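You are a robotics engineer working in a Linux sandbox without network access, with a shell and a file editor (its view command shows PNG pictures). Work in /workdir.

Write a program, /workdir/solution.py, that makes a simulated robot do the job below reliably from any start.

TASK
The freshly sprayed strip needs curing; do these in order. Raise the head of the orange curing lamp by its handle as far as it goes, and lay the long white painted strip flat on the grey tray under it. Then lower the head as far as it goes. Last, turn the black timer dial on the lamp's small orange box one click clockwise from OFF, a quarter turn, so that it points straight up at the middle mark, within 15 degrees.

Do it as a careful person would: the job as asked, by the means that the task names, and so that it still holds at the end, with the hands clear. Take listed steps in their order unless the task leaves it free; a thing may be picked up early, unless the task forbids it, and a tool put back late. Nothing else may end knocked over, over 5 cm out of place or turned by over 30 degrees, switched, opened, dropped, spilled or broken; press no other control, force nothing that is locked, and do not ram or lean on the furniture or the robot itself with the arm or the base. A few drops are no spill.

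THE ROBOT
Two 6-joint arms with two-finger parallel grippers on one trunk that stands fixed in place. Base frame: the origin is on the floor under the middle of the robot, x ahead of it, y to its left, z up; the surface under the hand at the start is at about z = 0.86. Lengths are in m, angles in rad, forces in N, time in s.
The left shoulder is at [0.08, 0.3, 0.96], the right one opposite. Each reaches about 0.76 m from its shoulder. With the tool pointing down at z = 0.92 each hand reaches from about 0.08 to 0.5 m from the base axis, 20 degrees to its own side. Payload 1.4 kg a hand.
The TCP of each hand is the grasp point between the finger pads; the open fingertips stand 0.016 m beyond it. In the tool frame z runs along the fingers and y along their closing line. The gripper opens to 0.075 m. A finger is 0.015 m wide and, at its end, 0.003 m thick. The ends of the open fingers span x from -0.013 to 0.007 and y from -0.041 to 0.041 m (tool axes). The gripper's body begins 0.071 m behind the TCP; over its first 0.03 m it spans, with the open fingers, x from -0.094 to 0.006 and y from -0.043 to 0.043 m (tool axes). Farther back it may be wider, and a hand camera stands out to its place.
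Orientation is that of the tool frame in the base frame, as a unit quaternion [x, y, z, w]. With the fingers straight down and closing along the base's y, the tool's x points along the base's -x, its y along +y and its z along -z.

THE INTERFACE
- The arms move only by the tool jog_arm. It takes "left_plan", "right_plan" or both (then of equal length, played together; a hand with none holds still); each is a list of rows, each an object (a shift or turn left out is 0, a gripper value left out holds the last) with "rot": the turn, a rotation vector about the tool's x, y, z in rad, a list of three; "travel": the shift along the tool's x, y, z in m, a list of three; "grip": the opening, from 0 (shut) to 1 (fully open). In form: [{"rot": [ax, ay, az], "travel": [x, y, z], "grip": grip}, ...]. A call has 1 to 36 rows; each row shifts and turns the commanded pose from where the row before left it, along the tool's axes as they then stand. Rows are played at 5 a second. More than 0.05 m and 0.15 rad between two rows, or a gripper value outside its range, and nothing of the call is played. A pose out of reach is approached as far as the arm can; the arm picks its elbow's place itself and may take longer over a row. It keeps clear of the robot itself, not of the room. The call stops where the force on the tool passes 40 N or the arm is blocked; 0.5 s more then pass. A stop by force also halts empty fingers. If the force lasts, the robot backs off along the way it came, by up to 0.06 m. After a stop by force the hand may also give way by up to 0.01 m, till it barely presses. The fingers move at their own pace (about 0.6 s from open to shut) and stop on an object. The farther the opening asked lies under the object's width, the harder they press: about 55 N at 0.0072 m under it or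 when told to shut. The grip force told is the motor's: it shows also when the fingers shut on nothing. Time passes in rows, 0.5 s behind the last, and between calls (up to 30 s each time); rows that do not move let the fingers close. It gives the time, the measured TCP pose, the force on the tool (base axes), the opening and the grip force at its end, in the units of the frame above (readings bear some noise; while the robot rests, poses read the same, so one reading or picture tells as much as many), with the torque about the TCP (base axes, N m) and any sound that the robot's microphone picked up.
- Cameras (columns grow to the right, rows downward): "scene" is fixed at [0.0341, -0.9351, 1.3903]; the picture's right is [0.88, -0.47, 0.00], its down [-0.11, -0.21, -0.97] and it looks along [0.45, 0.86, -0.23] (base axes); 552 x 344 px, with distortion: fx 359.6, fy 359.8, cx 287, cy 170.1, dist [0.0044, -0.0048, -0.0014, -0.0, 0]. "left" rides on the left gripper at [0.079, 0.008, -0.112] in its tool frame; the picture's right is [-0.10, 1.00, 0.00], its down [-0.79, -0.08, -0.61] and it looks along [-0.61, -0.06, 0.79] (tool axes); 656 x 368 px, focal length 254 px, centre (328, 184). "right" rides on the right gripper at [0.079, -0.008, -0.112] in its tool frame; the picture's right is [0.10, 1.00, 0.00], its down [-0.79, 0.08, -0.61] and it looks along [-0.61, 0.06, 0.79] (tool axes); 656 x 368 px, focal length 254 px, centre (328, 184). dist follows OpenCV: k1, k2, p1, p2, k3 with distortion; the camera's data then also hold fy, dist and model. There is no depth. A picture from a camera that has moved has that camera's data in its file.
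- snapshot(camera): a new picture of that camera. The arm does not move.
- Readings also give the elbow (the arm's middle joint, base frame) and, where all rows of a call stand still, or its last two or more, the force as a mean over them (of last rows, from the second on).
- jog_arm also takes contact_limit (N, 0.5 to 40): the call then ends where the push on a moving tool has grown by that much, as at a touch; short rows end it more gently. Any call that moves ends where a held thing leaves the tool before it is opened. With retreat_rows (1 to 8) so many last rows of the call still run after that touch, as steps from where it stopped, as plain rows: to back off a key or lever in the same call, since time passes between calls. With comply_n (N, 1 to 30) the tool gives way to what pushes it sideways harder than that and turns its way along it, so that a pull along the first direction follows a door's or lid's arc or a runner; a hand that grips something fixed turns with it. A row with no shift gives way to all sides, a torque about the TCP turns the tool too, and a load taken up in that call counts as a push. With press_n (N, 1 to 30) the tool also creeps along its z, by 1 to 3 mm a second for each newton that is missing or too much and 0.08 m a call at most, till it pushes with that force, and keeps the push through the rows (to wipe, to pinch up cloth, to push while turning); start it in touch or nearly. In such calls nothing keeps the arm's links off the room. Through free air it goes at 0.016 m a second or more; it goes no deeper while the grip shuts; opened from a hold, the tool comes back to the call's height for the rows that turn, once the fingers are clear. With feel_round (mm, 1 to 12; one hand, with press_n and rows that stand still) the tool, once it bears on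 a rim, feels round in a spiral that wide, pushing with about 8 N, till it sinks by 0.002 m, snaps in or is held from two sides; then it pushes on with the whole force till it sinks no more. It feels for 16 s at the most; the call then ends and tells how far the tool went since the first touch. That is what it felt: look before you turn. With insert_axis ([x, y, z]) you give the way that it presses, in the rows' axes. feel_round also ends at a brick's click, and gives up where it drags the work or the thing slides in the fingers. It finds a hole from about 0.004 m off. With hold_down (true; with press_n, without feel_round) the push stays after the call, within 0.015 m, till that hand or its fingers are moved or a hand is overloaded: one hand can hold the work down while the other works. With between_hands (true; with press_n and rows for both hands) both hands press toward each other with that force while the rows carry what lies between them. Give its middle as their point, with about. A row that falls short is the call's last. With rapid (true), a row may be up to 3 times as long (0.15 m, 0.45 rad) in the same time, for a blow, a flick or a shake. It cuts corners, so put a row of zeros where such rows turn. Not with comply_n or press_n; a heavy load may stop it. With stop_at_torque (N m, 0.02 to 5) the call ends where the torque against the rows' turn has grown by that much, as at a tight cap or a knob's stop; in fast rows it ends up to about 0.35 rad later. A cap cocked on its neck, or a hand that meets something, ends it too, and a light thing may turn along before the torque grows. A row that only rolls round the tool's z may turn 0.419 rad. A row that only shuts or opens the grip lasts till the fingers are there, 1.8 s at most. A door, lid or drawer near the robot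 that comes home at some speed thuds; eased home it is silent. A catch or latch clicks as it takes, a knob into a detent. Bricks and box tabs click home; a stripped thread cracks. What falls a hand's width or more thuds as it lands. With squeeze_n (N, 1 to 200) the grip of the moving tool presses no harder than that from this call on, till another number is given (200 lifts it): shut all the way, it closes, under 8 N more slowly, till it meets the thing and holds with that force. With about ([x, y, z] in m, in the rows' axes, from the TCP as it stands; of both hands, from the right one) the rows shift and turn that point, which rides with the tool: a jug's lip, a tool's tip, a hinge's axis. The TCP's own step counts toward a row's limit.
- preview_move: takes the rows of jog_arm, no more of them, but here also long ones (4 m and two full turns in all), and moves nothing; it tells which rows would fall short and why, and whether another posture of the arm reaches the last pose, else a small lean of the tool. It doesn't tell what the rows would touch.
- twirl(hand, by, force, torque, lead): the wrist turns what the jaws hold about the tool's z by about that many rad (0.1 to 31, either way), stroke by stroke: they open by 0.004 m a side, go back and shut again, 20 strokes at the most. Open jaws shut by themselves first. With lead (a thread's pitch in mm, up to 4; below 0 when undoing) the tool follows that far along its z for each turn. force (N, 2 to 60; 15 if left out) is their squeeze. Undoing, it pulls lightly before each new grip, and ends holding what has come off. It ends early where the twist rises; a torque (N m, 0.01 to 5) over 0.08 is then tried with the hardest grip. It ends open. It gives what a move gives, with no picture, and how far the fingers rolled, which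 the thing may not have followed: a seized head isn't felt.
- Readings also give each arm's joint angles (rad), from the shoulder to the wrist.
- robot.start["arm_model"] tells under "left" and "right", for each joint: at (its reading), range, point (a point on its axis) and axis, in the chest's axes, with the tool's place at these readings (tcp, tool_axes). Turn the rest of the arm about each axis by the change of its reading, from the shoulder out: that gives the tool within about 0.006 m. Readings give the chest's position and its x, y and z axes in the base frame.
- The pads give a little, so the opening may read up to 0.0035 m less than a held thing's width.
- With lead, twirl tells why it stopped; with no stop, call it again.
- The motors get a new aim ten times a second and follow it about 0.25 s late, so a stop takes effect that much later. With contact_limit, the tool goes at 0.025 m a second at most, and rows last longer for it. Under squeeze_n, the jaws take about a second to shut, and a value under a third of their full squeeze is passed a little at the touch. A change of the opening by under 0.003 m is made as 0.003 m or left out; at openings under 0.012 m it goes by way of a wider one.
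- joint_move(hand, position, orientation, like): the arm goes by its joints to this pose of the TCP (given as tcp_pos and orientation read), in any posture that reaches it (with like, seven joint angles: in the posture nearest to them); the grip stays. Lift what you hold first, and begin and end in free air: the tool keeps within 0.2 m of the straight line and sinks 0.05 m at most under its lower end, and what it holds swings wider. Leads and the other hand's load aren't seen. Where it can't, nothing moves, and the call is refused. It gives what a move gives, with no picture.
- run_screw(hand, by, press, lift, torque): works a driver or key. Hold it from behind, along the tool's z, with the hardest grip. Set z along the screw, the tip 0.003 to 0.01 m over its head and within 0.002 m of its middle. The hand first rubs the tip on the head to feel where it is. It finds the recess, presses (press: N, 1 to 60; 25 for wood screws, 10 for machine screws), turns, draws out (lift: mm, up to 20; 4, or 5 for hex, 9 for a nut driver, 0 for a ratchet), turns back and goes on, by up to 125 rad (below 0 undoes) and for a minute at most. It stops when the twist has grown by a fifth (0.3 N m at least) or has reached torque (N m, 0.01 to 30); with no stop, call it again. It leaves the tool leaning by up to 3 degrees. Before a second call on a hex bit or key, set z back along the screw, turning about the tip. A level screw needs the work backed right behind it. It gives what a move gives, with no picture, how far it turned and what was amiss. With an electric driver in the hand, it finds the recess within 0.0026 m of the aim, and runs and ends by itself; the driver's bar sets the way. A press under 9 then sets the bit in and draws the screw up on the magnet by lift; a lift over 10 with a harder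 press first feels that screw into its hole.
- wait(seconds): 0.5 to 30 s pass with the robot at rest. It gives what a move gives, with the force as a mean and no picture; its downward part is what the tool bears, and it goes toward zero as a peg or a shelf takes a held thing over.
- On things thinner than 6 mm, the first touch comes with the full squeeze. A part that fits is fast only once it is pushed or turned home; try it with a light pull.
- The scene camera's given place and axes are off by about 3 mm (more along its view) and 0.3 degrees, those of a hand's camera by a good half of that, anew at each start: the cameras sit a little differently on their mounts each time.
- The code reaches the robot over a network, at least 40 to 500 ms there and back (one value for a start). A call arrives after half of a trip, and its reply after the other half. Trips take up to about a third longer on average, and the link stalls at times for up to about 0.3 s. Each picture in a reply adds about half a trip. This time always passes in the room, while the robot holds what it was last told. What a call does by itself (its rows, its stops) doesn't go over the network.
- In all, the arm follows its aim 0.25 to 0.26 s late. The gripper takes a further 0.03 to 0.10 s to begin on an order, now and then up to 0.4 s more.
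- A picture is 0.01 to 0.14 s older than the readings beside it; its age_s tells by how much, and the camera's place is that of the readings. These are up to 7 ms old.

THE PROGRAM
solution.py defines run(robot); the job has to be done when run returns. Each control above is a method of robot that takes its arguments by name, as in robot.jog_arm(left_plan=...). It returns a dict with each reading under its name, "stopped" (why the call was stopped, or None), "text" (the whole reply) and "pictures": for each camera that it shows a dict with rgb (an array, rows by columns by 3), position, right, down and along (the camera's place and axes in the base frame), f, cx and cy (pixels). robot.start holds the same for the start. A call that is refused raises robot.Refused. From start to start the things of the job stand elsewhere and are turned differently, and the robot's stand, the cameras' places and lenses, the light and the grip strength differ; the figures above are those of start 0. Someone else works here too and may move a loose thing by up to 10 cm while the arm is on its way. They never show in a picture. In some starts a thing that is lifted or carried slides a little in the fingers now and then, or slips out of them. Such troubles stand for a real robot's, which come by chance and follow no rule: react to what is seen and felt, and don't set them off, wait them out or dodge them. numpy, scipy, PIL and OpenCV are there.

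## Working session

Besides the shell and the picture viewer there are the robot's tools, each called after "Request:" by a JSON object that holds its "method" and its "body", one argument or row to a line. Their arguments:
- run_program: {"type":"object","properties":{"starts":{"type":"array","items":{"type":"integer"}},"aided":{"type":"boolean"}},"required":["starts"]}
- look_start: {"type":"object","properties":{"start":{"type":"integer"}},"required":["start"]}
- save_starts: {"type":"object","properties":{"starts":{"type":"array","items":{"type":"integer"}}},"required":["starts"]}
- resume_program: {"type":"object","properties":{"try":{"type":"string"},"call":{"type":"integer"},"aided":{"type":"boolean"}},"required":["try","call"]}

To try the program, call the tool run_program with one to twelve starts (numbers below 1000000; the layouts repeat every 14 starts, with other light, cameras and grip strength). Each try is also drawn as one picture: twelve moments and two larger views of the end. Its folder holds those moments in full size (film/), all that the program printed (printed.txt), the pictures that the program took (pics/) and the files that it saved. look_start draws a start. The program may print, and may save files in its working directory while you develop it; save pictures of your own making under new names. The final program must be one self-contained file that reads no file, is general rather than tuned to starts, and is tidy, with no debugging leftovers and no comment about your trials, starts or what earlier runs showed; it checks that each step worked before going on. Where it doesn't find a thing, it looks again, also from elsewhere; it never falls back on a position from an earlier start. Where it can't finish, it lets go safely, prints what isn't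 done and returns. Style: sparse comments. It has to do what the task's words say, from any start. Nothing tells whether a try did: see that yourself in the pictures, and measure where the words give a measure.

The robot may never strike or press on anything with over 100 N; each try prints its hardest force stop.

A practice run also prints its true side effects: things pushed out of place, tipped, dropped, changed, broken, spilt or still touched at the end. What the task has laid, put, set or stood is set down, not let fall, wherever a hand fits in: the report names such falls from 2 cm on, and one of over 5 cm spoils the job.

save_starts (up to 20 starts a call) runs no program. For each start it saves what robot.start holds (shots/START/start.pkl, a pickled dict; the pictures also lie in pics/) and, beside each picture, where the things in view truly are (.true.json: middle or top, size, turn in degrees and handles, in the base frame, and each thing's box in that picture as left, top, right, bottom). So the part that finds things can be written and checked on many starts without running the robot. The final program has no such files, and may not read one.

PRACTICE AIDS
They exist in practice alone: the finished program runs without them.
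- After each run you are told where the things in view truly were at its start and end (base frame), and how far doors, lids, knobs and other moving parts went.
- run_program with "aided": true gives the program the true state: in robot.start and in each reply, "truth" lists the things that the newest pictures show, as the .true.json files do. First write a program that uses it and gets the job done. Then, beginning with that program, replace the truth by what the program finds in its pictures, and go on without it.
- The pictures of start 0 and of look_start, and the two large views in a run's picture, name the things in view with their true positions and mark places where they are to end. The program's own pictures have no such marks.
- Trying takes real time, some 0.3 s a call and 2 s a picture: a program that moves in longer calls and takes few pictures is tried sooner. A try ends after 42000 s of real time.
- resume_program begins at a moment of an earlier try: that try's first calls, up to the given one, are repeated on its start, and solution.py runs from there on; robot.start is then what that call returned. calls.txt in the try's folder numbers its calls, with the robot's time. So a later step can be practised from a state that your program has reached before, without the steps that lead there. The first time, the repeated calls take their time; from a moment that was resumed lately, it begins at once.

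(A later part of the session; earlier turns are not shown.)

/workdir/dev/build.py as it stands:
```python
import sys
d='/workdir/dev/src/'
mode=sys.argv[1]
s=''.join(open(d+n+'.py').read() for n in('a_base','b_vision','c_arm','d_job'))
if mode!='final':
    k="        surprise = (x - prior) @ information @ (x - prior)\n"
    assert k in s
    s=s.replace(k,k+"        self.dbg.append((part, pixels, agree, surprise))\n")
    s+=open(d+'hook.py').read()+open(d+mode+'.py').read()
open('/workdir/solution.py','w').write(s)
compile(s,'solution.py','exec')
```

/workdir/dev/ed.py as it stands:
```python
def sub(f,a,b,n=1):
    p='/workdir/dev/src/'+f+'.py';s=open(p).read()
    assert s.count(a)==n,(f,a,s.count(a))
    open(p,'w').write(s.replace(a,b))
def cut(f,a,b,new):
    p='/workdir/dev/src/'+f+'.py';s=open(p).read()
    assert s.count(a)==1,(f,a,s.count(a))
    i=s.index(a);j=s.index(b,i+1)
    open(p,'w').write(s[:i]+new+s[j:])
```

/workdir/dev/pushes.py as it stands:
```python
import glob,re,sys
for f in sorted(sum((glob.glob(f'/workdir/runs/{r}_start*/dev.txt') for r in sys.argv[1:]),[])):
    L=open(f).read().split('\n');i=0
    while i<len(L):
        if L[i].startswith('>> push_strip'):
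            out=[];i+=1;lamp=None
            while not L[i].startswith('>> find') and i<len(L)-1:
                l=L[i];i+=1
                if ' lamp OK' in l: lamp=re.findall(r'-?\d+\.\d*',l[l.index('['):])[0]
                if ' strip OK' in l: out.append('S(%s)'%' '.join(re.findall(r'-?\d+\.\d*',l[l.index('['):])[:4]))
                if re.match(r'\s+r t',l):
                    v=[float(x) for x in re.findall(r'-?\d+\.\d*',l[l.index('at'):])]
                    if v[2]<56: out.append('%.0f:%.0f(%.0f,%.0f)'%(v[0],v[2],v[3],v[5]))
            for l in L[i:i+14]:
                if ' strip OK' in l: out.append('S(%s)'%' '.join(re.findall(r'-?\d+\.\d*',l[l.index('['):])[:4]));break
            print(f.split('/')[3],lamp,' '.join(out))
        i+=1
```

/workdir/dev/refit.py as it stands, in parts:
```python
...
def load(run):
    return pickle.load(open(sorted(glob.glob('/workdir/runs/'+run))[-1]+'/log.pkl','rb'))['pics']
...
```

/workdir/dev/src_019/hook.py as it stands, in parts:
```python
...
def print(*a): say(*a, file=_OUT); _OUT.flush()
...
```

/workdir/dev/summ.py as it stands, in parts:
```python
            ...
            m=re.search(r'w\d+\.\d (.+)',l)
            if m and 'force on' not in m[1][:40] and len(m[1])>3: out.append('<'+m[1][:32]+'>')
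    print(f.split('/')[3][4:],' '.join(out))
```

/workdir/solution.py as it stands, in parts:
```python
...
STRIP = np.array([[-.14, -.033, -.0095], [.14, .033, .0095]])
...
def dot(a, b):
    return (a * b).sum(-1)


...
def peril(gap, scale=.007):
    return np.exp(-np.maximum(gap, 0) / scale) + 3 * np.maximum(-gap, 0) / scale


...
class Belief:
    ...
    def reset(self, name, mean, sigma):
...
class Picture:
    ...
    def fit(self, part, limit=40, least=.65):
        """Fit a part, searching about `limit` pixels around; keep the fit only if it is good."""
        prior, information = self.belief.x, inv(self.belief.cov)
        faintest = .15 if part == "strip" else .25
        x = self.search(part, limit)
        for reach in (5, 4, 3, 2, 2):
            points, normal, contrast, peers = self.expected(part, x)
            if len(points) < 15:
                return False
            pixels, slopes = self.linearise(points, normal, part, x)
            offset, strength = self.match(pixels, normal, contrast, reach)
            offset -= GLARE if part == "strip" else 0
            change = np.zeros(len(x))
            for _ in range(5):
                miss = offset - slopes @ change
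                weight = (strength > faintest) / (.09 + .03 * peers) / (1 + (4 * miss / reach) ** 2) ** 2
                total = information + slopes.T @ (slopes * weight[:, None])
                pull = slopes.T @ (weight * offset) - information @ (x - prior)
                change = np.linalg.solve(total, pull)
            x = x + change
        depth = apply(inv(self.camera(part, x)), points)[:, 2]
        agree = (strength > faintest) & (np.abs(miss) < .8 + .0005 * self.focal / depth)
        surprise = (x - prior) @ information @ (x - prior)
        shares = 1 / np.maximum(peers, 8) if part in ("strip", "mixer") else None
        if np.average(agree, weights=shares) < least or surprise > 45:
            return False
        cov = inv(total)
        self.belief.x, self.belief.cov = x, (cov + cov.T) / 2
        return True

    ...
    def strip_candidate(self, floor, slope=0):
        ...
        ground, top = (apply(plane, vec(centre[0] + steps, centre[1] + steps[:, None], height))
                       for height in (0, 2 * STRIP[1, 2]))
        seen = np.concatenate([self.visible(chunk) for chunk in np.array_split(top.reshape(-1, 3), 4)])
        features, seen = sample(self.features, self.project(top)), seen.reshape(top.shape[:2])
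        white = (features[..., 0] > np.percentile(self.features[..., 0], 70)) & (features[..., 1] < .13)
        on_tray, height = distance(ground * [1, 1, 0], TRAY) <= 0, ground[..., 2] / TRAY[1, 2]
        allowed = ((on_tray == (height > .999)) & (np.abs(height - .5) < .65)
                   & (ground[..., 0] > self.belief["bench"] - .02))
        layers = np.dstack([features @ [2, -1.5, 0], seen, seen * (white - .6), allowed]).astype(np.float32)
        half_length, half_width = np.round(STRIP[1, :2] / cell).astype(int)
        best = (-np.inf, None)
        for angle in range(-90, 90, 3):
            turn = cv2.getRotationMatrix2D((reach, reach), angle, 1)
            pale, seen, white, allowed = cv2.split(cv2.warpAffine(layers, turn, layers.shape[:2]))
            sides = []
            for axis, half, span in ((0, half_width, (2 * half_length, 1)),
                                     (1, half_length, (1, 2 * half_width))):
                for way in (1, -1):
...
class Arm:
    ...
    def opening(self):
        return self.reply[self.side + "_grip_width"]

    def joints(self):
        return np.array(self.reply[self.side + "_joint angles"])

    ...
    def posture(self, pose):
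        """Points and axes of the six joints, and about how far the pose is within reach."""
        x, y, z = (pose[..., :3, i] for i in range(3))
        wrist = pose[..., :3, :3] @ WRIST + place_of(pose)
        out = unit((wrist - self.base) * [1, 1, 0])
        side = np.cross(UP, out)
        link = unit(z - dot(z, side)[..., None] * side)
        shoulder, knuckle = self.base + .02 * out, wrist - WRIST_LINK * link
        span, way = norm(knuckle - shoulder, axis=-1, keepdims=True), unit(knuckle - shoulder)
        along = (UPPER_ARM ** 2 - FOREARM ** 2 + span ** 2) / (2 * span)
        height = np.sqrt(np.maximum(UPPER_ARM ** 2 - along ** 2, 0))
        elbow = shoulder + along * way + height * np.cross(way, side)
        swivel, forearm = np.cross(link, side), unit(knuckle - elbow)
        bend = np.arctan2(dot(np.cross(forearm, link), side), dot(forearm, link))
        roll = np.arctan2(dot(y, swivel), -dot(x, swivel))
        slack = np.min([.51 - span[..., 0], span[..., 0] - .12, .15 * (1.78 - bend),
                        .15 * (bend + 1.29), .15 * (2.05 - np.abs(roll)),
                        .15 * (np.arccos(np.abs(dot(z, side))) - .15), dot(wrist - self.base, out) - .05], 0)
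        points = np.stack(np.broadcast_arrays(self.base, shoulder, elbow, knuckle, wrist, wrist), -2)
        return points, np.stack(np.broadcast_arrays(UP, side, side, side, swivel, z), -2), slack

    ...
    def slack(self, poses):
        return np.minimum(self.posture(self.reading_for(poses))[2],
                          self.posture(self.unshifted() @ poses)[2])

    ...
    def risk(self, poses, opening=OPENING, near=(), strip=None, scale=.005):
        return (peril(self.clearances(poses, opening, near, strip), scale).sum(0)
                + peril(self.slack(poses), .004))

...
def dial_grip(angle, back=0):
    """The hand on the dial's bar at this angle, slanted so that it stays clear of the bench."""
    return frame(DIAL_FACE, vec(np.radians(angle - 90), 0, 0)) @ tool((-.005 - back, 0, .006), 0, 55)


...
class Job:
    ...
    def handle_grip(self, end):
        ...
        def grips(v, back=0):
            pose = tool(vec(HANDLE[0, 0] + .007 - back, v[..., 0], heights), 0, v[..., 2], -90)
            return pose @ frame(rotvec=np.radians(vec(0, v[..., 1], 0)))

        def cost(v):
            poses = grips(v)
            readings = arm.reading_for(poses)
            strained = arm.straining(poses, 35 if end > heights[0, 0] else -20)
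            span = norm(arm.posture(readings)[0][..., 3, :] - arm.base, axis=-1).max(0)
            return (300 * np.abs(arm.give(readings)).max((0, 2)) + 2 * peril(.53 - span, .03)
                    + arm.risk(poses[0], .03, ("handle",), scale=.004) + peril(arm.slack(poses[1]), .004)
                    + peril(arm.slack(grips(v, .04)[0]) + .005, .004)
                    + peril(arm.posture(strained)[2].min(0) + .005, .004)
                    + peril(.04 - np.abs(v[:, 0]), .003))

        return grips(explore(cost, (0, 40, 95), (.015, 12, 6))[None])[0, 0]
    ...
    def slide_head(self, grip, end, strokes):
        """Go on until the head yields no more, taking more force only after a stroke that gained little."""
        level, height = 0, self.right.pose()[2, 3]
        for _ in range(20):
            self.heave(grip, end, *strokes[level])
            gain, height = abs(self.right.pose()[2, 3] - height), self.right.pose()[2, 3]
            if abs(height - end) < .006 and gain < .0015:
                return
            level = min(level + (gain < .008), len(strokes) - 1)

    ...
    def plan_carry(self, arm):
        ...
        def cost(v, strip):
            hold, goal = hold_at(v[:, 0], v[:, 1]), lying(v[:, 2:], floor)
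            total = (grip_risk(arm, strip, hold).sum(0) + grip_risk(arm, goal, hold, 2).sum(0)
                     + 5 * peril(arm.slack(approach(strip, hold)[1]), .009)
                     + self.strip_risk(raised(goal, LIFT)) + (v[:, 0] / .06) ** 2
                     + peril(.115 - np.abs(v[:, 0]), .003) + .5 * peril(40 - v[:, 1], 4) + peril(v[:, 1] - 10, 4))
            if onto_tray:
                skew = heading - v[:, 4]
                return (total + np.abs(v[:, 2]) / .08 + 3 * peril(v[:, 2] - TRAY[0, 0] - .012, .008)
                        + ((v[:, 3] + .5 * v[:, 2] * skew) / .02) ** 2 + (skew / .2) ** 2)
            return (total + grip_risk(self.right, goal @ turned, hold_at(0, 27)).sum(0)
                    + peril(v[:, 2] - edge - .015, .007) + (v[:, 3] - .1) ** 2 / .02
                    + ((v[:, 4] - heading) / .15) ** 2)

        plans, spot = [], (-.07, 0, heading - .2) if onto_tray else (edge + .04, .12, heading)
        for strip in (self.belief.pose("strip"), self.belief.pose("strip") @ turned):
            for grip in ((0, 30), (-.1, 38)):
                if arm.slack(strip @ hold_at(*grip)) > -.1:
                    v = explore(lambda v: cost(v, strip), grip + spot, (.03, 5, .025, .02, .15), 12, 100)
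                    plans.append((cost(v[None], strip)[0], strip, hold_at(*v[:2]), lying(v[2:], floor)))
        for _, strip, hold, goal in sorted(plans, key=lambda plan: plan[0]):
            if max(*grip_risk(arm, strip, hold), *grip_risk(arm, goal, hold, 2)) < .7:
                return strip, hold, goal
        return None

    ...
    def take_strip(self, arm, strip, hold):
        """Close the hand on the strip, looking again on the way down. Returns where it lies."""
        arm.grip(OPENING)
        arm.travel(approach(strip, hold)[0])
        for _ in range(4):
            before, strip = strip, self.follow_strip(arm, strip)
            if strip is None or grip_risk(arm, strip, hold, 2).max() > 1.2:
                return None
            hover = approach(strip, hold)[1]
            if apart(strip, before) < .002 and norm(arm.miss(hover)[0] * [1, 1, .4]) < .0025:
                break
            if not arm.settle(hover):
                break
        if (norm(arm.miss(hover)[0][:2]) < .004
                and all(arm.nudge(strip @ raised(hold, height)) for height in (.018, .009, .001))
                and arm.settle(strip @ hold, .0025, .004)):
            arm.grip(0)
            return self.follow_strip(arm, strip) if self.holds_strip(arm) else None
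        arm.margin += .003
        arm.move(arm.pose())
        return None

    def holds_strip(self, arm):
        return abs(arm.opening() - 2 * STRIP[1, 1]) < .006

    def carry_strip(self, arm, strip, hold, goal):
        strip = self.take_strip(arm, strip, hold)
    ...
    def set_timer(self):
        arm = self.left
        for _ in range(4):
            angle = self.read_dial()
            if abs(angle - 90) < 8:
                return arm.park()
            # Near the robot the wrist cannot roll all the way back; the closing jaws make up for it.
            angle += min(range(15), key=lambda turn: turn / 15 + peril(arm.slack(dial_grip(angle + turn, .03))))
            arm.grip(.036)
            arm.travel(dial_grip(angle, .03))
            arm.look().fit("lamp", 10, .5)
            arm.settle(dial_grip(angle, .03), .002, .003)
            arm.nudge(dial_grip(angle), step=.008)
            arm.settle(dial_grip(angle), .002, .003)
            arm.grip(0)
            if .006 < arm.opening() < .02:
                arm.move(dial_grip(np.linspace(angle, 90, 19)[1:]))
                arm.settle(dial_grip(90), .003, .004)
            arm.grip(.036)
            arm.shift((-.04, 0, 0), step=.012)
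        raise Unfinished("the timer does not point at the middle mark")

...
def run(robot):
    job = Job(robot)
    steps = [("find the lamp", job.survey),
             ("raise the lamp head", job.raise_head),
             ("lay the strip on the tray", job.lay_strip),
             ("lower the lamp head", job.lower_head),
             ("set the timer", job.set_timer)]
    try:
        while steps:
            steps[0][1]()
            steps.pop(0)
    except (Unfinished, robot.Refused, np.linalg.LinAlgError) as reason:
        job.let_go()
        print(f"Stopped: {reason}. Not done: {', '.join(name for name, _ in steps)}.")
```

```bash
cd /workdir/dev; cat > e23.py <<'E'
from ed import *
sub('b_vision','''                weight = (strength > faintest) / (.09 + .03 * peers) / (1 + (4 * miss / reach) ** 2) ** 2
''','''                variance = (.09 + .03 * peers) * (1 + (4 * miss / reach) ** 2) ** 2
                weight = (strength > faintest) / variance
''')
sub('b_vision','''        layers = np.dstack([features @ [2, -1.5, 0], seen, seen * (white - .6), allowed]).astype(np.float32)
''','''        layers = np.float32(np.dstack([features @ [2, -1.5, 0], seen, seen * (white - .6), allowed]))
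''')
sub('c_arm','''                        .15 * (np.arccos(np.abs(dot(z, side))) - .15), dot(wrist - self.base, out) - .05], 0)
''','''                        .15 * (np.arccos(np.abs(dot(z, side))) - .15),
                        dot(wrist - self.base, out) - .05], 0)
''')
sub('d_job','''                    + arm.risk(poses[0], .03, ("handle",), scale=.004) + peril(arm.slack(poses[1]), .004)
                    + peril(arm.slack(grips(v, .04)[0]) + .005, .004)
                    + peril(arm.posture(strained)[2].min(0) + .005, .004)
                    + peril(.04 - np.abs(v[:, 0]), .003))
''','''                    + arm.risk(poses[0], .03, ("handle",), scale=.004)
                    + peril(arm.slack(poses[1]), .004) + peril(.04 - np.abs(v[:, 0]), .003)
                    + peril(arm.slack(grips(v, .04)[0]) + .005, .004)
                    + peril(arm.posture(strained)[2].min(0) + .005, .004))
''')
sub('d_job','"""Go on until the head yields no more, taking more force only after a stroke that gained little."""','"""Go on until the head yields no more, pulling harder only after a stroke of little gain."""')
sub('d_job','''                     + peril(.115 - np.abs(v[:, 0]), .003) + .5 * peril(40 - v[:, 1], 4) + peril(v[:, 1] - 10, 4))
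''','''                     + peril(.115 - np.abs(v[:, 0]), .003)
                     + .5 * peril(40 - v[:, 1], 4) + peril(v[:, 1] - 10, 4))
''')
sub('d_job','''        plans, spot = [], (-.07, 0, heading - .2) if onto_tray else (edge + .04, .12, heading)
''','''        plans, spread = [], (.03, 5, .025, .02, .15)
        spot = (-.07, 0, heading - .2) if onto_tray else (edge + .04, .12, heading)
''')
sub('d_job','grip + spot, (.03, 5, .025, .02, .15), 12, 100)','grip + spot, spread, 12, 100)')
sub('d_job','''            angle += min(range(15), key=lambda turn: turn / 15 + peril(arm.slack(dial_grip(angle + turn, .03))))
''','''            ahead = np.arange(15)
            angle += np.argmin(ahead / 15 + peril(arm.slack(dial_grip(angle + ahead, .03))))
''')
sub('d_job','''    def holds_strip(self, arm):
        return abs(arm.opening() - 2 * STRIP[1, 1]) < .006

''','')
sub('d_job','self.holds_strip(arm)','arm.holds_strip()',3)
sub('c_arm','''    def joints(self):''','''    def holds_strip(self):
        return abs(self.opening() - 2 * STRIP[1, 1]) < .006

    def joints(self):''')
sub('d_job','except (Unfinished, robot.Refused, np.linalg.LinAlgError) as reason:','except Exception as reason:')
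E
python3 e23.py; python3 build.py final; cd /workdir; python3 - <<'E'
import solution as S, numpy as np, pickle
class R: start=pickle.load(open('/workdir/shots/1/start.pkl','rb'))
j=S.Job(R);j.belief.reset('lamp',(.59,-.22,.86,0),[.001]*4);a=j.left
ahead=np.arange(15)
print(np.argmin(ahead/15+S.peril(a.slack(S.dial_grip(0+ahead,.03)))),min(range(15), key=lambda t: t/15+S.peril(a.slack(S.dial_grip(0+t,.03)))))
print(np.float32(np.dstack([np.zeros((3,3)),np.ones((3,3),bool)])).flags['C_CONTIGUOUS'])
E
cd dev; sed -i "s/^                out.append('<'/&/; s/if m and 'force on' not in m\[1\]\[:40\] and len(m\[1\])>3: out.append('<'+m\[1\]\[:32\]+'>')/if m and len(m[1])>3: out.append('*' if out[-1]=='h' else '<'+m[1][:70]+'>')/" summ.py; python3 summ.py 020 16; python3 build.py x4
```

```text
13 13
True
start16 MOVE h * h * h * h * h * h * h * h * h * h * h * h * h * h * h * h * h * h * h * h * h * h * h * [6: -88 426 9 -10°] carry(-13,33) [10: -205 126 9 -89°] carry(-32,39) [14: -103 17 24 78°] PUSH [16: -2 14 24 -90°] MOVE h [20: -2 15 24 -90°] READ 2 READ 86
```

Request:
{"method": "run_program", "body": {
  "starts": [26,27,28,29,30,31,32,33,34,35]
}}

```text
start 26: the program ran to its end; ended at 242 s after 117 calls; force stops 3, the hardest at 40 N; side effects: none; picture: runs/025_start26/film.png
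truly, at the start (base frame, m): curing lamp head middle [0.729, -0.22, 1.206], slid to 0.055 (shut 0.0, open 0.1); sprayed toe strip middle [0.63, 0.154, 0.869], turned -174.0 degrees; curing tray top [0.69, -0.22, 0.875], turned -90.0 degrees; curing timer middle [0.559, 0.037, 0.92], turned to -0.0 degrees (shut 0.0, open 180.0); mixer stop button middle [0.531, 0.43, 0.967], slid to -0.0 (shut 0.0, open 0.004); mixer start button middle [0.531, 0.5, 0.967], slid to -0.0 (shut 0.0, open 0.004); bare filler strip middle [0.61, -0.56, 0.869], turned -180.0 degrees; brush drawer middle [0.623, 0.1, 0.674], slid to 0.0 (shut 0.0, open 0.32); mix time dial middle [0.542, 0.62, 0.988], turned to 60.0 degrees (shut 0.0, open 120.0); standoff drawer middle [0.623, -0.5, 0.674], slid to 0.0 (shut 0.0, open 0.32); curing lamp middle [0.73, -0.164, 1.127], turned -90.0 degrees; paint mixer middle [0.69, 0.52, 0.995], turned -90.0 degrees; spray button middle [0.485, -0.713, 0.93], slid to -0.0 (shut 0.0, open 0.004); booth fan switch middle [0.479, -0.713, 1.025], turned to 0.0 degrees (shut 0.0, open 90.0)
truly, at the end (base frame, m): curing lamp head middle [0.73, -0.22, 1.26], slid to 0.0006 (shut 0.0, open 0.1); sprayed toe strip middle [0.512, -0.19, 0.869], turned 84.0 degrees; curing tray top [0.69, -0.22, 0.875], turned -90.0 degrees; curing timer middle [0.559, 0.036, 0.92], turned to 0.0 degrees (shut 0.0, open 180.0); mixer stop button middle [0.531, 0.43, 0.967], slid to -0.0 (shut 0.0, open 0.004); mixer start button middle [0.531, 0.5, 0.967], slid to -0.0 (shut 0.0, open 0.004); mix time dial middle [0.542, 0.62, 0.988], turned to 60.0 degrees (shut 0.0, open 120.0)
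truly, parts that move: curing lamp head slides from 0 (shut) to 100 (open) mm: 55 at the start, 0.1 to 55.2 on the way, 0.6 at the end; curing timer turns from 0 (shut) to 180 (open) degrees: -0 at the start, -0 to -0 on the way, 0 at the end; mixer stop button slides from 0 (shut) to 4 (open) mm: -0 at the start, -0 to -0 on the way, -0 at the end; mixer start button slides from 0 (shut) to 4 (open) mm: -0 at the start, -0 to -0 on the way, -0 at the end; brush drawer slides from 0 (shut) to 320 (open) mm: 0 at the start, 0 to 0 on the way, 0 at the end; mix time dial turns from 0 (shut) to 120 (open) degrees: 60 at the start, 60 to 60 on the way, 60 at the end; standoff drawer slides from 0 (shut) to 320 (open) mm: 0 at the start, 0 to 0 on the way, 0 at the end; spray button slides from 0 (shut) to 4 (open) mm: -0 at the start, -0 to -0 on the way, -0 at the end

start 27: the program ran to its end; ended at 280 s after 145 calls; force stops 1, the hardest at 40 N; side effects: none; picture: runs/025_start27/film.png
truly, at the start (base frame, m): curing lamp head middle [0.679, -0.22, 1.206], slid to 0.055 (shut 0.0, open 0.1); sprayed toe strip middle [0.563, 0.224, 0.869], turned 38.0 degrees; curing tray top [0.64, -0.22, 0.875], turned -90.0 degrees; curing timer middle [0.509, 0.037, 0.92], turned to -0.0 degrees (shut 0.0, open 180.0); bare filler strip middle [0.56, -0.56, 0.869], turned -180.0 degrees; curing lamp middle [0.68, -0.164, 1.127], turned -90.0 degrees; paint mixer middle [0.64, 0.52, 0.995], turned -90.0 degrees; standoff drawer middle [0.573, -0.5, 0.674], slid to 0.0 (shut 0.0, open 0.32); brush drawer middle [0.573, 0.1, 0.674], slid to 0.0 (shut 0.0, open 0.32); mix time dial middle [0.492, 0.62, 0.988], turned to 60.0 degrees (shut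 0.0, open 120.0); spray button middle [0.435, -0.713, 0.93], slid to -0.0 (shut 0.0, open 0.004); paint mixer lid middle [0.678, 0.52, 1.14], turned to -0.0 degrees (shut 0.0, open 100.0); booth fan switch middle [0.429, -0.713, 1.025], turned to 0.0 degrees (shut 0.0, open 90.0)
truly, at the end (base frame, m): curing lamp head middle [0.679, -0.22, 1.161], slid to 0.1 (shut 0.0, open 0.1); sprayed toe strip middle [0.641, -0.213, 0.884], turned -90.0 degrees; curing tray top [0.64, -0.22, 0.875], turned -90.0 degrees; curing timer middle [0.509, 0.037, 0.92], turned to 88.6 degrees (shut 0.0, open 180.0); curing lamp middle [0.68, -0.164, 1.127], turned -90.0 degrees
truly, parts that move: curing lamp head slides from 0 (shut) to 100 (open) mm: 55 at the start, 0 to 100 on the way, 100 at the end; curing timer turns from 0 (shut) to 180 (open) degrees: -0 at the start, -0 to 88.8 on the way, 88.6 at the end; standoff drawer slides from 0 (shut) to 320 (open) mm: 0 at the start, 0 to 0 on the way, 0 at the end; brush drawer slides from 0 (shut) to 320 (open) mm: 0 at the start, 0 to 0 on the way, 0 at the end; mix time dial turns from 0 (shut) to 120 (open) degrees: 60 at the start, 60 to 60 on the way, 60 at the end; spray button slides from 0 (shut) to 4 (open) mm: -0 at the start, -0 to -0 on the way, -0 at the end; paint mixer lid turns from 0 (shut) to 100 (open) degrees: -0 at the start, -0 to -0 on the way, -0 at the end; booth fan switch turns from 0 (shut) to 90 (open) degrees: 0 at the start, 0 to 0 on the way, 0 at the end

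start 28: the program ran to its end; ended at 263 s after 140 calls; force stops 0; side effects: none; picture: runs/025_start28/film.png
truly, at the start (base frame, m): curing lamp head middle [0.679, -0.22, 1.206], slid to 0.055 (shut 0.0, open 0.1); sprayed toe strip middle [0.551, 0.237, 0.869], turned 140.0 degrees; curing tray top [0.64, -0.22, 0.875], turned -90.0 degrees; curing timer middle [0.509, 0.037, 0.92], turned to -0.0 degrees (shut 0.0, open 180.0); bare filler strip middle [0.56, -0.56, 0.869], turned -180.0 degrees; curing lamp middle [0.68, -0.164, 1.127], turned -90.0 degrees; paint mixer middle [0.64, 0.52, 0.995], turned -90.0 degrees; standoff drawer middle [0.573, -0.5, 0.674], slid to 0.0 (shut 0.0, open 0.32); brush drawer middle [0.573, 0.1, 0.674], slid to 0.0 (shut 0.0, open 0.32); mix time dial middle [0.492, 0.62, 0.988], turned to 60.0 degrees (shut 0.0, open 120.0); paint mixer lid middle [0.678, 0.52, 1.14], turned to -0.0 degrees (shut 0.0, open 100.0); booth fan switch middle [0.429, -0.713, 1.025], turned to 0.0 degrees (shut 0.0, open 90.0)
truly, at the end (base frame, m): curing lamp head middle [0.679, -0.22, 1.161], slid to 0.1 (shut 0.0, open 0.1); sprayed toe strip middle [0.638, -0.212, 0.884], turned 91.0 degrees; curing tray top [0.64, -0.22, 0.875], turned -90.0 degrees; curing timer middle [0.509, 0.037, 0.92], turned to 88.2 degrees (shut 0.0, open 180.0); mixer stop button middle [0.481, 0.43, 0.967], slid to -0.0 (shut 0.0, open 0.004); mixer start button middle [0.481, 0.5, 0.967], slid to -0.0 (shut 0.0, open 0.004); curing lamp middle [0.68, -0.164, 1.127], turned -90.0 degrees; mix time dial middle [0.492, 0.62, 0.988], turned to 60.0 degrees (shut 0.0, open 120.0)
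truly, parts that move: curing lamp head slides from 0 (shut) to 100 (open) mm: 55 at the start, 0 to 100 on the way, 100 at the end; curing timer turns from 0 (shut) to 180 (open) degrees: -0 at the start, -0 to 88.4 on the way, 88.2 at the end; standoff drawer slides from 0 (shut) to 320 (open) mm: 0 at the start, 0 to 0 on the way, 0 at the end; brush drawer slides from 0 (shut) to 320 (open) mm: 0 at the start, 0 to 0 on the way, 0 at the end; mix time dial turns from 0 (shut) to 120 (open) degrees: 60 at the start, 60 to 60 on the way, 60 at the end; paint mixer lid turns from 0 (shut) to 100 (open) degrees: -0 at the start, -0 to -0 on the way, -0 at the end; booth fan switch turns from 0 (shut) to 90 (open) degrees: 0 at the start, 0 to 0 on the way, 0 at the end; mixer stop button slides from 0 (shut) to 4 (open) mm: -0 at the start, -0 to -0 on the way, -0 at the end

start 29: the program ran to its end; ended at 256 s after 145 calls; force stops 0; side effects: none; picture: runs/025_start29/film.png
truly, at the start (base frame, m): curing lamp head middle [0.629, -0.22, 1.206], slid to 0.055 (shut 0.0, open 0.1); sprayed toe strip middle [0.485, 0.24, 0.869], turned -177.0 degrees; curing timer middle [0.459, 0.037, 0.92], turned to -0.0 degrees (shut 0.0, open 180.0); bare filler strip middle [0.51, -0.56, 0.869], turned -180.0 degrees; curing lamp middle [0.63, -0.164, 1.127], turned -90.0 degrees; standoff drawer middle [0.523, -0.5, 0.674], slid to 0.0 (shut 0.0, open 0.32); brush drawer middle [0.523, 0.1, 0.674], slid to 0.0 (shut 0.0, open 0.32); paint mixer middle [0.59, 0.52, 0.995], turned -90.0 degrees; booth fan switch middle [0.379, -0.713, 1.025], turned to 0.0 degrees (shut 0.0, open 90.0)
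truly, at the end (base frame, m): curing lamp head middle [0.629, -0.22, 1.161], slid to 0.1 (shut 0.0, open 0.1); sprayed toe strip middle [0.587, -0.221, 0.884], turned 90.0 degrees; curing tray top [0.59, -0.22, 0.875], turned -90.0 degrees; curing timer middle [0.459, 0.037, 0.92], turned to 88.5 degrees (shut 0.0, open 180.0); mixer stop button middle [0.431, 0.43, 0.967], slid to -0.0 (shut 0.0, open 0.004); mixer start button middle [0.431, 0.5, 0.967], slid to -0.0 (shut 0.0, open 0.004); curing lamp middle [0.63, -0.164, 1.127], turned -90.0 degrees; bare filler strip middle [0.51, -0.56, 0.869], turned -180.0 degrees; paint mixer middle [0.59, 0.52, 0.995], turned -90.0 degrees; paint mixer lid middle [0.628, 0.52, 1.14], turned to -0.0 degrees (shut 0.0, open 100.0)
truly, parts that move: curing lamp head slides from 0 (shut) to 100 (open) mm: 55 at the start, 0 to 100 on the way, 100 at the end; curing timer turns from 0 (shut) to 180 (open) degrees: -0 at the start, -0 to 88.8 on the way, 88.5 at the end; standoff drawer slides from 0 (shut) to 320 (open) mm: 0 at the start, 0 to 0 on the way, 0 at the end; brush drawer slides from 0 (shut) to 320 (open) mm: 0 at the start, 0 to 0 on the way, 0 at the end; booth fan switch turns from 0 (shut) to 90 (open) degrees: 0 at the start, 0 to 0 on the way, 0 at the end; paint mixer lid turns from 0 (shut) to 100 (open) degrees: -0 at the start, -0 to -0 on the way, -0 at the end; mixer stop button slides from 0 (shut) to 4 (open) mm: -0 at the start, -0 to -0 on the way, -0 at the end; mixer start button slides from 0 (shut) to 4 (open) mm: -0 at the start, -0 to -0 on the way, -0 at the end

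start 30: the program ran to its end; ended at 258 s after 142 calls; force stops 2, the hardest at 40 N; side effects: none; picture: runs/025_start30/film.png
truly, at the start (base frame, m): curing lamp head middle [0.729, -0.17, 1.206], slid to 0.055 (shut 0.0, open 0.1); sprayed toe strip middle [0.6, 0.257, 0.869], turned -10.0 degrees; curing tray top [0.69, -0.17, 0.875], turned -90.0 degrees; curing timer middle [0.559, 0.087, 0.92], turned to -0.0 degrees (shut 0.0, open 180.0); bare filler strip middle [0.61, -0.51, 0.869], turned -180.0 degrees; brush drawer middle [0.623, 0.15, 0.674], slid to 0.0 (shut 0.0, open 0.32); standoff drawer middle [0.623, -0.45, 0.674], slid to 0.0 (shut 0.0, open 0.32); booth fan switch middle [0.479, -0.663, 1.025], turned to 0.0 degrees (shut 0.0, open 90.0); curing lamp middle [0.73, -0.114, 1.127], turned -90.0 degrees; paint mixer middle [0.69, 0.57, 0.995], turned -90.0 degrees; mix time dial middle [0.542, 0.67, 0.988], turned to 60.0 degrees (shut 0.0, open 120.0)
truly, at the end (base frame, m): curing lamp head middle [0.729, -0.17, 1.161], slid to 0.1 (shut 0.0, open 0.1); sprayed toe strip middle [0.688, -0.154, 0.884], turned -90.0 degrees; curing tray top [0.69, -0.17, 0.875], turned -90.0 degrees; curing timer middle [0.559, 0.087, 0.92], turned to 88.1 degrees (shut 0.0, open 180.0)
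truly, parts that move: curing lamp head slides from 0 (shut) to 100 (open) mm: 55 at the start, 1.3 to 100 on the way, 100 at the end; curing timer turns from 0 (shut) to 180 (open) degrees: -0 at the start, -0 to 88.3 on the way, 88.1 at the end; brush drawer slides from 0 (shut) to 320 (open) mm: 0 at the start, 0 to 0 on the way, 0 at the end; standoff drawer slides from 0 (shut) to 320 (open) mm: 0 at the start, 0 to 0 on the way, 0 at the end; booth fan switch turns from 0 (shut) to 90 (open) degrees: 0 at the start, 0 to 0 on the way, 0 at the end; mix time dial turns from 0 (shut) to 120 (open) degrees: 60 at the start, 60 to 60 on the way, 60 at the end; mixer stop button slides from 0 (shut) to 4 (open) mm: -0 at the start, -0 to -0 on the way, -0 at the end; mixer start button slides from 0 (shut) to 4 (open) mm: -0 at the start, -0 to -0 on the way, -0 at the end

start 31: the program ran to its end; ended at 289 s after 131 calls; force stops 3, the hardest at 40 N; side effects: none; picture: runs/025_start31/film.png
truly, at the start (base frame, m): curing lamp head middle [0.679, -0.22, 1.206], slid to 0.055 (shut 0.0, open 0.1); sprayed toe strip middle [0.532, 0.253, 0.869], turned 33.0 degrees; curing tray top [0.64, -0.22, 0.875], turned -90.0 degrees; curing timer middle [0.509, 0.037, 0.92], turned to -0.0 degrees (shut 0.0, open 180.0); mixer stop button middle [0.481, 0.43, 0.967], slid to -0.0 (shut 0.0, open 0.004); bare filler strip middle [0.56, -0.56, 0.869], turned -180.0 degrees; curing lamp middle [0.68, -0.164, 1.127], turned -90.0 degrees; paint mixer middle [0.64, 0.52, 0.995], turned -90.0 degrees; standoff drawer middle [0.573, -0.5, 0.674], slid to 0.0 (shut 0.0, open 0.32); brush drawer middle [0.573, 0.1, 0.674], slid to 0.0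 (shut 0.0, open 0.32); paint mixer lid middle [0.678, 0.52, 1.14], turned to -0.0 degrees (shut 0.0, open 100.0)
truly, at the end (base frame, m): curing lamp head middle [0.679, -0.22, 1.161], slid to 0.1 (shut 0.0, open 0.1); sprayed toe strip middle [0.637, -0.213, 0.884], turned -90.0 degrees; curing tray top [0.64, -0.22, 0.875], turned -90.0 degrees; curing timer middle [0.509, 0.037, 0.92], turned to 88.9 degrees (shut 0.0, open 180.0); curing lamp middle [0.68, -0.164, 1.127], turned -90.0 degrees; mix time dial middle [0.492, 0.62, 0.988], turned to 60.0 degrees (shut 0.0, open 120.0)
truly, parts that move: curing lamp head slides from 0 (shut) to 100 (open) mm: 55 at the start, 0 to 100 on the way, 100 at the end; curing timer turns from 0 (shut) to 180 (open) degrees: -0 at the start, -0 to 89.3 on the way, 88.9 at the end; mixer stop button slides from 0 (shut) to 4 (open) mm: -0 at the start, -0 to -0 on the way, -0 at the end; standoff drawer slides from 0 (shut) to 320 (open) mm: 0 at the start, 0 to 0 on the way, 0 at the end; brush drawer slides from 0 (shut) to 320 (open) mm: 0 at the start, 0 to 0 on the way, 0 at the end; paint mixer lid turns from 0 (shut) to 100 (open) degrees: -0 at the start, -0 to -0 on the way, -0 at the end; mixer start button slides from 0 (shut) to 4 (open) mm: -0 at the start, -0 to -0 on the way, -0 at the end; mix time dial turns from 0 (shut) to 120 (open) degrees: 60 at the start, 60 to 60 on the way, 60 at the end

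start 32: the program ran to its end; ended at 239 s after 131 calls; force stops 1, the hardest at 40 N; side effects: none; picture: runs/025_start32/film.png
truly, at the start (base frame, m): curing lamp head middle [0.679, -0.22, 1.206], slid to 0.055 (shut 0.0, open 0.1); sprayed toe strip middle [0.573, 0.219, 0.869], turned 144.0 degrees; curing tray top [0.64, -0.22, 0.875], turned -90.0 degrees; curing timer middle [0.509, 0.037, 0.92], turned to -0.0 degrees (shut 0.0, open 180.0); mixer stop button middle [0.481, 0.43, 0.967], slid to -0.0 (shut 0.0, open 0.004); bare filler strip middle [0.56, -0.56, 0.869], turned -180.0 degrees; curing lamp middle [0.68, -0.164, 1.127], turned -90.0 degrees; brush drawer middle [0.573, 0.1, 0.674], slid to 0.0 (shut 0.0, open 0.32); paint mixer middle [0.64, 0.52, 0.995], turned -90.0 degrees; standoff drawer middle [0.573, -0.5, 0.674], slid to 0.0 (shut 0.0, open 0.32); paint mixer lid middle [0.678, 0.52, 1.14], turned to -0.0 degrees (shut 0.0, open 100.0); booth fan switch middle [0.429, -0.713, 1.025], turned to 0.0 degrees (shut 0.0, open 90.0)
truly, at the end (base frame, m): curing lamp head middle [0.679, -0.22, 1.161], slid to 0.1 (shut 0.0, open 0.1); sprayed toe strip middle [0.637, -0.212, 0.884], turned 90.0 degrees; curing tray top [0.64, -0.22, 0.875], turned -90.0 degrees; curing timer middle [0.509, 0.037, 0.92], turned to 88.2 degrees (shut 0.0, open 180.0); curing lamp middle [0.68, -0.164, 1.127], turned -90.0 degrees
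truly, parts that move: curing lamp head slides from 0 (shut) to 100 (open) mm: 55 at the start, 0 to 100 on the way, 100 at the end; curing timer turns from 0 (shut) to 180 (open) degrees: -0 at the start, -0 to 88.4 on the way, 88.2 at the end; mixer stop button slides from 0 (shut) to 4 (open) mm: -0 at the start, -0 to -0 on the way, -0 at the end; brush drawer slides from 0 (shut) to 320 (open) mm: 0 at the start, 0 to 0 on the way, 0 at the end; standoff drawer slides from 0 (shut) to 320 (open) mm: 0 at the start, 0 to 0 on the way, 0 at the end; paint mixer lid turns from 0 (shut) to 100 (open) degrees: -0 at the start, -0 to -0 on the way, -0 at the end; booth fan switch turns from 0 (shut) to 90 (open) degrees: 0 at the start, 0 to 0 on the way, 0 at the end; mixer start button slides from 0 (shut) to 4 (open) mm: -0 at the start, -0 to -0 on the way, -0 at the end

start 33: the program ran to its end; ended at 256 s after 152 calls; force stops 3, the hardest at 40 N; side effects: none; picture: runs/025_start33/film.png
truly, at the start (base frame, m): curing lamp head middle [0.729, -0.17, 1.206], slid to 0.055 (shut 0.0, open 0.1); sprayed toe strip middle [0.552, 0.29, 0.869], turned 15.0 degrees; curing tray top [0.69, -0.17, 0.875], turned -90.0 degrees; curing timer middle [0.559, 0.087, 0.92], turned to -0.0 degrees (shut 0.0, open 180.0); bare filler strip middle [0.61, -0.51, 0.869], turned -180.0 degrees; standoff drawer middle [0.623, -0.45, 0.674], slid to 0.0 (shut 0.0, open 0.32); brush drawer middle [0.623, 0.15, 0.674], slid to 0.0 (shut 0.0, open 0.32); booth fan switch middle [0.479, -0.663, 1.025], turned to 0.0 degrees (shut 0.0, open 90.0); curing lamp middle [0.73, -0.114, 1.127], turned -90.0 degrees; paint mixer middle [0.69, 0.57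, 0.995], turned -90.0 degrees
truly, at the end (base frame, m): curing lamp head middle [0.729, -0.17, 1.161], slid to 0.1 (shut 0.0, open 0.1); sprayed toe strip middle [0.686, -0.158, 0.884], turned -90.0 degrees; curing tray top [0.69, -0.17, 0.875], turned -90.0 degrees; curing timer middle [0.559, 0.087, 0.92], turned to 89.1 degrees (shut 0.0, open 180.0)
truly, parts that move: curing lamp head slides from 0 (shut) to 100 (open) mm: 55 at the start, 0 to 100 on the way, 100 at the end; curing timer turns from 0 (shut) to 180 (open) degrees: -0 at the start, -0 to 89.4 on the way, 89.1 at the end; standoff drawer slides from 0 (shut) to 320 (open) mm: 0 at the start, 0 to 0 on the way, 0 at the end; brush drawer slides from 0 (shut) to 320 (open) mm: 0 at the start, 0 to 0 on the way, 0 at the end; booth fan switch turns from 0 (shut) to 90 (open) degrees: 0 at the start, 0 to 0 on the way, 0 at the end; mixer stop button slides from 0 (shut) to 4 (open) mm: -0 at the start, -0 to -0 on the way, -0 at the end; mixer start button slides from 0 (shut) to 4 (open) mm: -0 at the start, -0 to -0 on the way, -0 at the end; mix time dial turns from 0 (shut) to 120 (open) degrees: 60 at the start, 60 to 60 on the way, 60 at the end

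start 34: the program ran to its end; ended at 248 s after 138 calls; force stops 1, the hardest at 40 N; side effects: none; picture: runs/025_start34/film.png
truly, at the start (base frame, m): curing lamp head middle [0.679, -0.17, 1.206], slid to 0.055 (shut 0.0, open 0.1); sprayed toe strip middle [0.618, 0.284, 0.869], turned -163.0 degrees; curing tray top [0.64, -0.17, 0.875], turned -90.0 degrees; curing timer middle [0.509, 0.087, 0.92], turned to -0.0 degrees (shut 0.0, open 180.0); bare filler strip middle [0.56, -0.51, 0.869], turned -180.0 degrees; standoff drawer middle [0.573, -0.45, 0.674], slid to 0.0 (shut 0.0, open 0.32); brush drawer middle [0.573, 0.15, 0.674], slid to 0.0 (shut 0.0, open 0.32); curing lamp middle [0.68, -0.114, 1.127], turned -90.0 degrees; paint mixer middle [0.64, 0.57, 0.995], turned -90.0 degrees; booth fan switch middle [0.429, -0.663, 1.025], turned to 0.0 degrees (shut 0.0, open 90.0)
truly, at the end (base frame, m): curing lamp head middle [0.679, -0.17, 1.161], slid to 0.1 (shut 0.0, open 0.1); sprayed toe strip middle [0.638, -0.159, 0.884], turned 90.0 degrees; curing tray top [0.64, -0.17, 0.875], turned -90.0 degrees; curing timer middle [0.509, 0.087, 0.92], turned to 88.9 degrees (shut 0.0, open 180.0); bare filler strip middle [0.56, -0.51, 0.869], turned -180.0 degrees; curing lamp middle [0.68, -0.114, 1.127], turned -90.0 degrees; booth fan switch middle [0.429, -0.663, 1.025], turned to 0.0 degrees (shut 0.0, open 90.0)
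truly, parts that move: curing lamp head slides from 0 (shut) to 100 (open) mm: 55 at the start, 0 to 100 on the way, 100 at the end; curing timer turns from 0 (shut) to 180 (open) degrees: -0 at the start, -0 to 89.3 on the way, 88.9 at the end; standoff drawer slides from 0 (shut) to 320 (open) mm: 0 at the start, 0 to 0 on the way, 0 at the end; brush drawer slides from 0 (shut) to 320 (open) mm: 0 at the start, 0 to 0 on the way, 0 at the end; booth fan switch turns from 0 (shut) to 90 (open) degrees: 0 at the start, 0 to 0 on the way, 0 at the end; mixer stop button slides from 0 (shut) to 4 (open) mm: -0 at the start, -0 to -0 on the way, -0 at the end; mixer start button slides from 0 (shut) to 4 (open) mm: -0 at the start, -0 to -0 on the way, -0 at the end; paint mixer lid turns from 0 (shut) to 100 (open) degrees: -0 at the start, -0 to -0 on the way, -0 at the end

start 35: the program ran to its end; ended at 234 s after 137 calls; force stops 1, the hardest at 40 N; side effects: none; picture: runs/025_start35/film.png
truly, at the start (base frame, m): curing lamp head middle [0.729, -0.17, 1.206], slid to 0.055 (shut 0.0, open 0.1); sprayed toe strip middle [0.643, 0.301, 0.869], turned 174.0 degrees; curing tray top [0.69, -0.17, 0.875], turned -90.0 degrees; curing timer middle [0.559, 0.087, 0.92], turned to -0.0 degrees (shut 0.0, open 180.0); bare filler strip middle [0.61, -0.51, 0.869], turned -180.0 degrees; brush drawer middle [0.623, 0.15, 0.674], slid to 0.0 (shut 0.0, open 0.32); standoff drawer middle [0.623, -0.45, 0.674], slid to 0.0 (shut 0.0, open 0.32); spray button middle [0.485, -0.663, 0.93], slid to -0.0 (shut 0.0, open 0.004); booth fan switch middle [0.479, -0.663, 1.025], turned to 0.0 degrees (shut 0.0, open 90.0); curing lamp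 middle [0.73, -0.114, 1.127], turned -90.0 degrees; paint mixer middle [0.69, 0.57, 0.995], turned -90.0 degrees; mix time dial middle [0.542, 0.67, 0.988], turned to 60.0 degrees (shut 0.0, open 120.0)
truly, at the end (base frame, m): curing lamp head middle [0.729, -0.17, 1.161], slid to 0.1 (shut 0.0, open 0.1); sprayed toe strip middle [0.687, -0.157, 0.884], turned 90.0 degrees; curing tray top [0.69, -0.17, 0.875], turned -90.0 degrees; curing timer middle [0.559, 0.087, 0.92], turned to 88.4 degrees (shut 0.0, open 180.0)
truly, parts that move: curing lamp head slides from 0 (shut) to 100 (open) mm: 55 at the start, 0 to 100 on the way, 100 at the end; curing timer turns from 0 (shut) to 180 (open) degrees: -0 at the start, -0 to 88.5 on the way, 88.4 at the end; brush drawer slides from 0 (shut) to 320 (open) mm: 0 at the start, 0 to 0 on the way, 0 at the end; standoff drawer slides from 0 (shut) to 320 (open) mm: 0 at the start, 0 to 0 on the way, 0 at the end; spray button slides from 0 (shut) to 4 (open) mm: -0 at the start, -0 to -0 on the way, -0 at the end; booth fan switch turns from 0 (shut) to 90 (open) degrees: 0 at the start, 0 to 0 on the way, 0 at the end; mix time dial turns from 0 (shut) to 120 (open) degrees: 60 at the start, 60 to 60 on the way, 60 at the end; mixer stop button slides from 0 (shut) to 4 (open) mm: -0 at the start, -0 to -0 on the way, -0 at the end
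```

```bash
cd /workdir/dev; python3 summ.py 025; python3 pushes.py 025
```

```text
start26 MOVE h * h * h * h * h * h * h * h * [6: -59 374 10 6°] carry(-113,40) [10: -200 52 9 -89°] carry(-26,39) !21:mixer q0.81 s1 !23:mixer q0.59 s1 Stopped: the strip was not found. Not done: lay the strip on the tray, lower the lamp head, set the timer.
start27 MOVE h h * !7:mixer q0.63 s0 [7: -76 444 9 38°] carry(-11,32) [11: -202 124 10 -89°] carry(-12,36) !12:lamp q0.26 s11 !13:lamp q0.42 s10 !14:lamp q0.34 s14 !15:lamp q0.53 s22 [16: -96 7 24 82°] PUSH [18: 2 7 24 -90°] MOVE h h [22: 2 8 24 -90°] READ -2 READ 87
start28 MOVE h h [6: -89 458 9 -40°] carry(4,30) TAKEFAIL [9: -53 410 9 -40°] carry(-14,32) [13: -202 114 9 -90°] carry(-5,31) [17: -85 7 24 88°] PUSH [19: -1 8 24 -90°] MOVE h h [23: -1 8 24 -90°] READ 2 READ 88
start29 MOVE h h [6: -104 460 10 2°] carry(-6,27) !8:strip q0.24 s2 !9:strip q0.27 s2 TAKEFAIL [10: -91 400 10 3°] carry(-6,27) [14: -199 110 9 -89°] carry(-5,30) [18: -50 -1 24 -91°] PUSH [20: -2 -1 24 -90°] MOVE h h [24: -1 -1 24 -90°] READ -2 READ 90
start30 MOVE h * h * [6: -88 426 10 -10°] carry(-13,33) [10: -206 125 9 -89°] carry(-33,40) TAKEFAIL [12: -178 213 9 -91°] carry(-64,40) [18: -98 18 24 78°] PUSH [20: -1 16 24 -90°] MOVE h h [24: -1 16 24 -91°] READ -2 READ 90
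start31 MOVE h * h * h h * [6: -108 474 9 33°] carry(-10,31) [10: -200 121 10 -89°] carry(-6,32) [14: -92 7 24 87°] PUSH [16: -3 7 24 -90°] MOVE h h [20: -3 8 24 -90°] READ 2 READ 88
start32 MOVE h * h [6: -66 439 9 -36°] carry(-10,32) [10: -204 123 9 -89°] carry(-7,33) [14: -93 8 24 86°] PUSH [16: -2 8 24 -90°] MOVE h h [20: -1 7 24 -90°] READ -2 READ 88
start33 MOVE h * h * h * h * h * h * h * h * h * h * [6: -137 460 10 15°] carry(-18,35) [10: -206 128 9 -89°] carry(-41,40) [14: -105 19 24 74°] PUSH [16: -2 13 24 -90°] MOVE h h [20: -2 13 24 -90°] READ 2 READ 90
start34 MOVE h h * [6: -21 454 9 17°] carry(-19,34) [11: -200 101 10 -89°] carry(-12,35) [15: -96 10 24 86°] PUSH [17: -1 11 24 -90°] MOVE h h [21: -1 11 24 -90°] READ 2 READ 90
start35 MOVE h * h [6: -46 471 10 -6°] carry(-25,36) [10: -210 109 9 -90°] carry(-44,40) [14: -105 19 24 73°] PUSH [16: -1 13 24 -90°] MOVE h h [20: -1 13 24 -90°] READ -2 READ 88
025_start27 644.6 S(-98.3 6.8 23.7 81.9) -177:53(-2,7) -176:35(-1,6) -178:34(-2,-2) -159:40(-2,3) -145:33(-8,1) -123:33(-9,-0) -105:35(-10,-0) -86:34(-10,-0) -66:35(-9,1) -50:34(-9,1) -71:39(-1,-5) S(1.6 7.2 23.8 -89.9)
025_start28 640.3 S(-85.4 7.1 24. 88.1) -153:53(0,8) -153:34(1,6) -156:33(-2,-3) -135:39(-1,1) -122:34(-5,-0) -101:35(-4,-1) -87:35(-6,0) -68:34(-7,1) -49:34(-6,1) -70:41(-1,-4) S(-1.2 8. 23.8 -89.5)
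025_start29 591.6 S(-50.3 -1. 23.8 -91.3) -116:49(1,3) -118:36(1,3) -118:36(-1,0) -101:37(-2,2) -89:32(-7,-1) -68:32(-8,-3) -50:35(-8,-2) -69:40(1,-5) S(-2. -0.8 23.7 -90.)
025_start30 692. S(-100. 17.5 24. 77.7) -184:52(0,6) -185:35(-0,6) -186:35(-2,-0) -165:39(-2,3) -150:31(-6,-1) -126:35(-6,-1) -107:36(-5,0) -90:34(-7,0) -69:34(-7,0) -51:34(-7,0) -72:36(-1,-8) S(-0.6 16.5 23.7 -90.2)
025_start31 641.2 S(-92.6 6.7 24.1 87.1) -162:49(0,3) -162:37(0,4) -162:36(-0,1) -145:36(-2,1) -130:32(-7,-2) -107:35(-8,-2) -88:34(-9,-2) -65:37(-5,1) -51:35(-6,2) -74:38(-2,-7) S(-2.8 7.3 23.9 -90.)
025_start32 640.5 S(-93.3 7.4 24.1 86.2) -164:51(1,5) -164:34(0,4) -165:35(-0,-1) -146:38(-2,1) -133:32(-8,-2) -109:33(-10,-4) -86:36(-8,-2) -68:36(-6,-0) -50:35(-6,0) -70:40(-0,-5) S(-1.5 7.5 23.7 -90.3)
025_start33 690.7 S(-106. 18.3 24. 73.6) -196:51(0,5) -196:36(1,5) -196:36(1,0) -181:38(-2,2) -165:33(-7,0) -142:34(-8,-0) -122:35(-6,0) -105:36(-6,2) -87:34(-7,1) -69:34(-7,1) -50:35(-7,3) -72:33(-3,-12) S(-1.9 13.1 23.8 -89.7)
025_start34 641.4 S(-96.1 10.2 24.3 85.8) -167:51(1,5) -167:35(1,5) -168:35(-0,-0) -149:37(-2,1) -133:33(-7,-1) -110:34(-8,-2) -89:36(-8,-1) -68:35(-6,-0) -48:35(-5,1) -69:37(-1,-8) S(-0.7 11.3 23.9 -89.8)
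025_start35 690. S(-105.6 18.9 24. 72.6) -199:51(-1,5) -198:35(-1,4) -198:35(-0,-1) -182:38(-3,1) -164:33(-6,-0) -143:35(-7,-0) -124:35(-7,-0) -104:34(-6,-0) -88:35(-6,1) -68:35(-6,2) -48:38(-4,5) -69:35(-1,-13) S(-0.9 13.2 23.9 -89.8)
```

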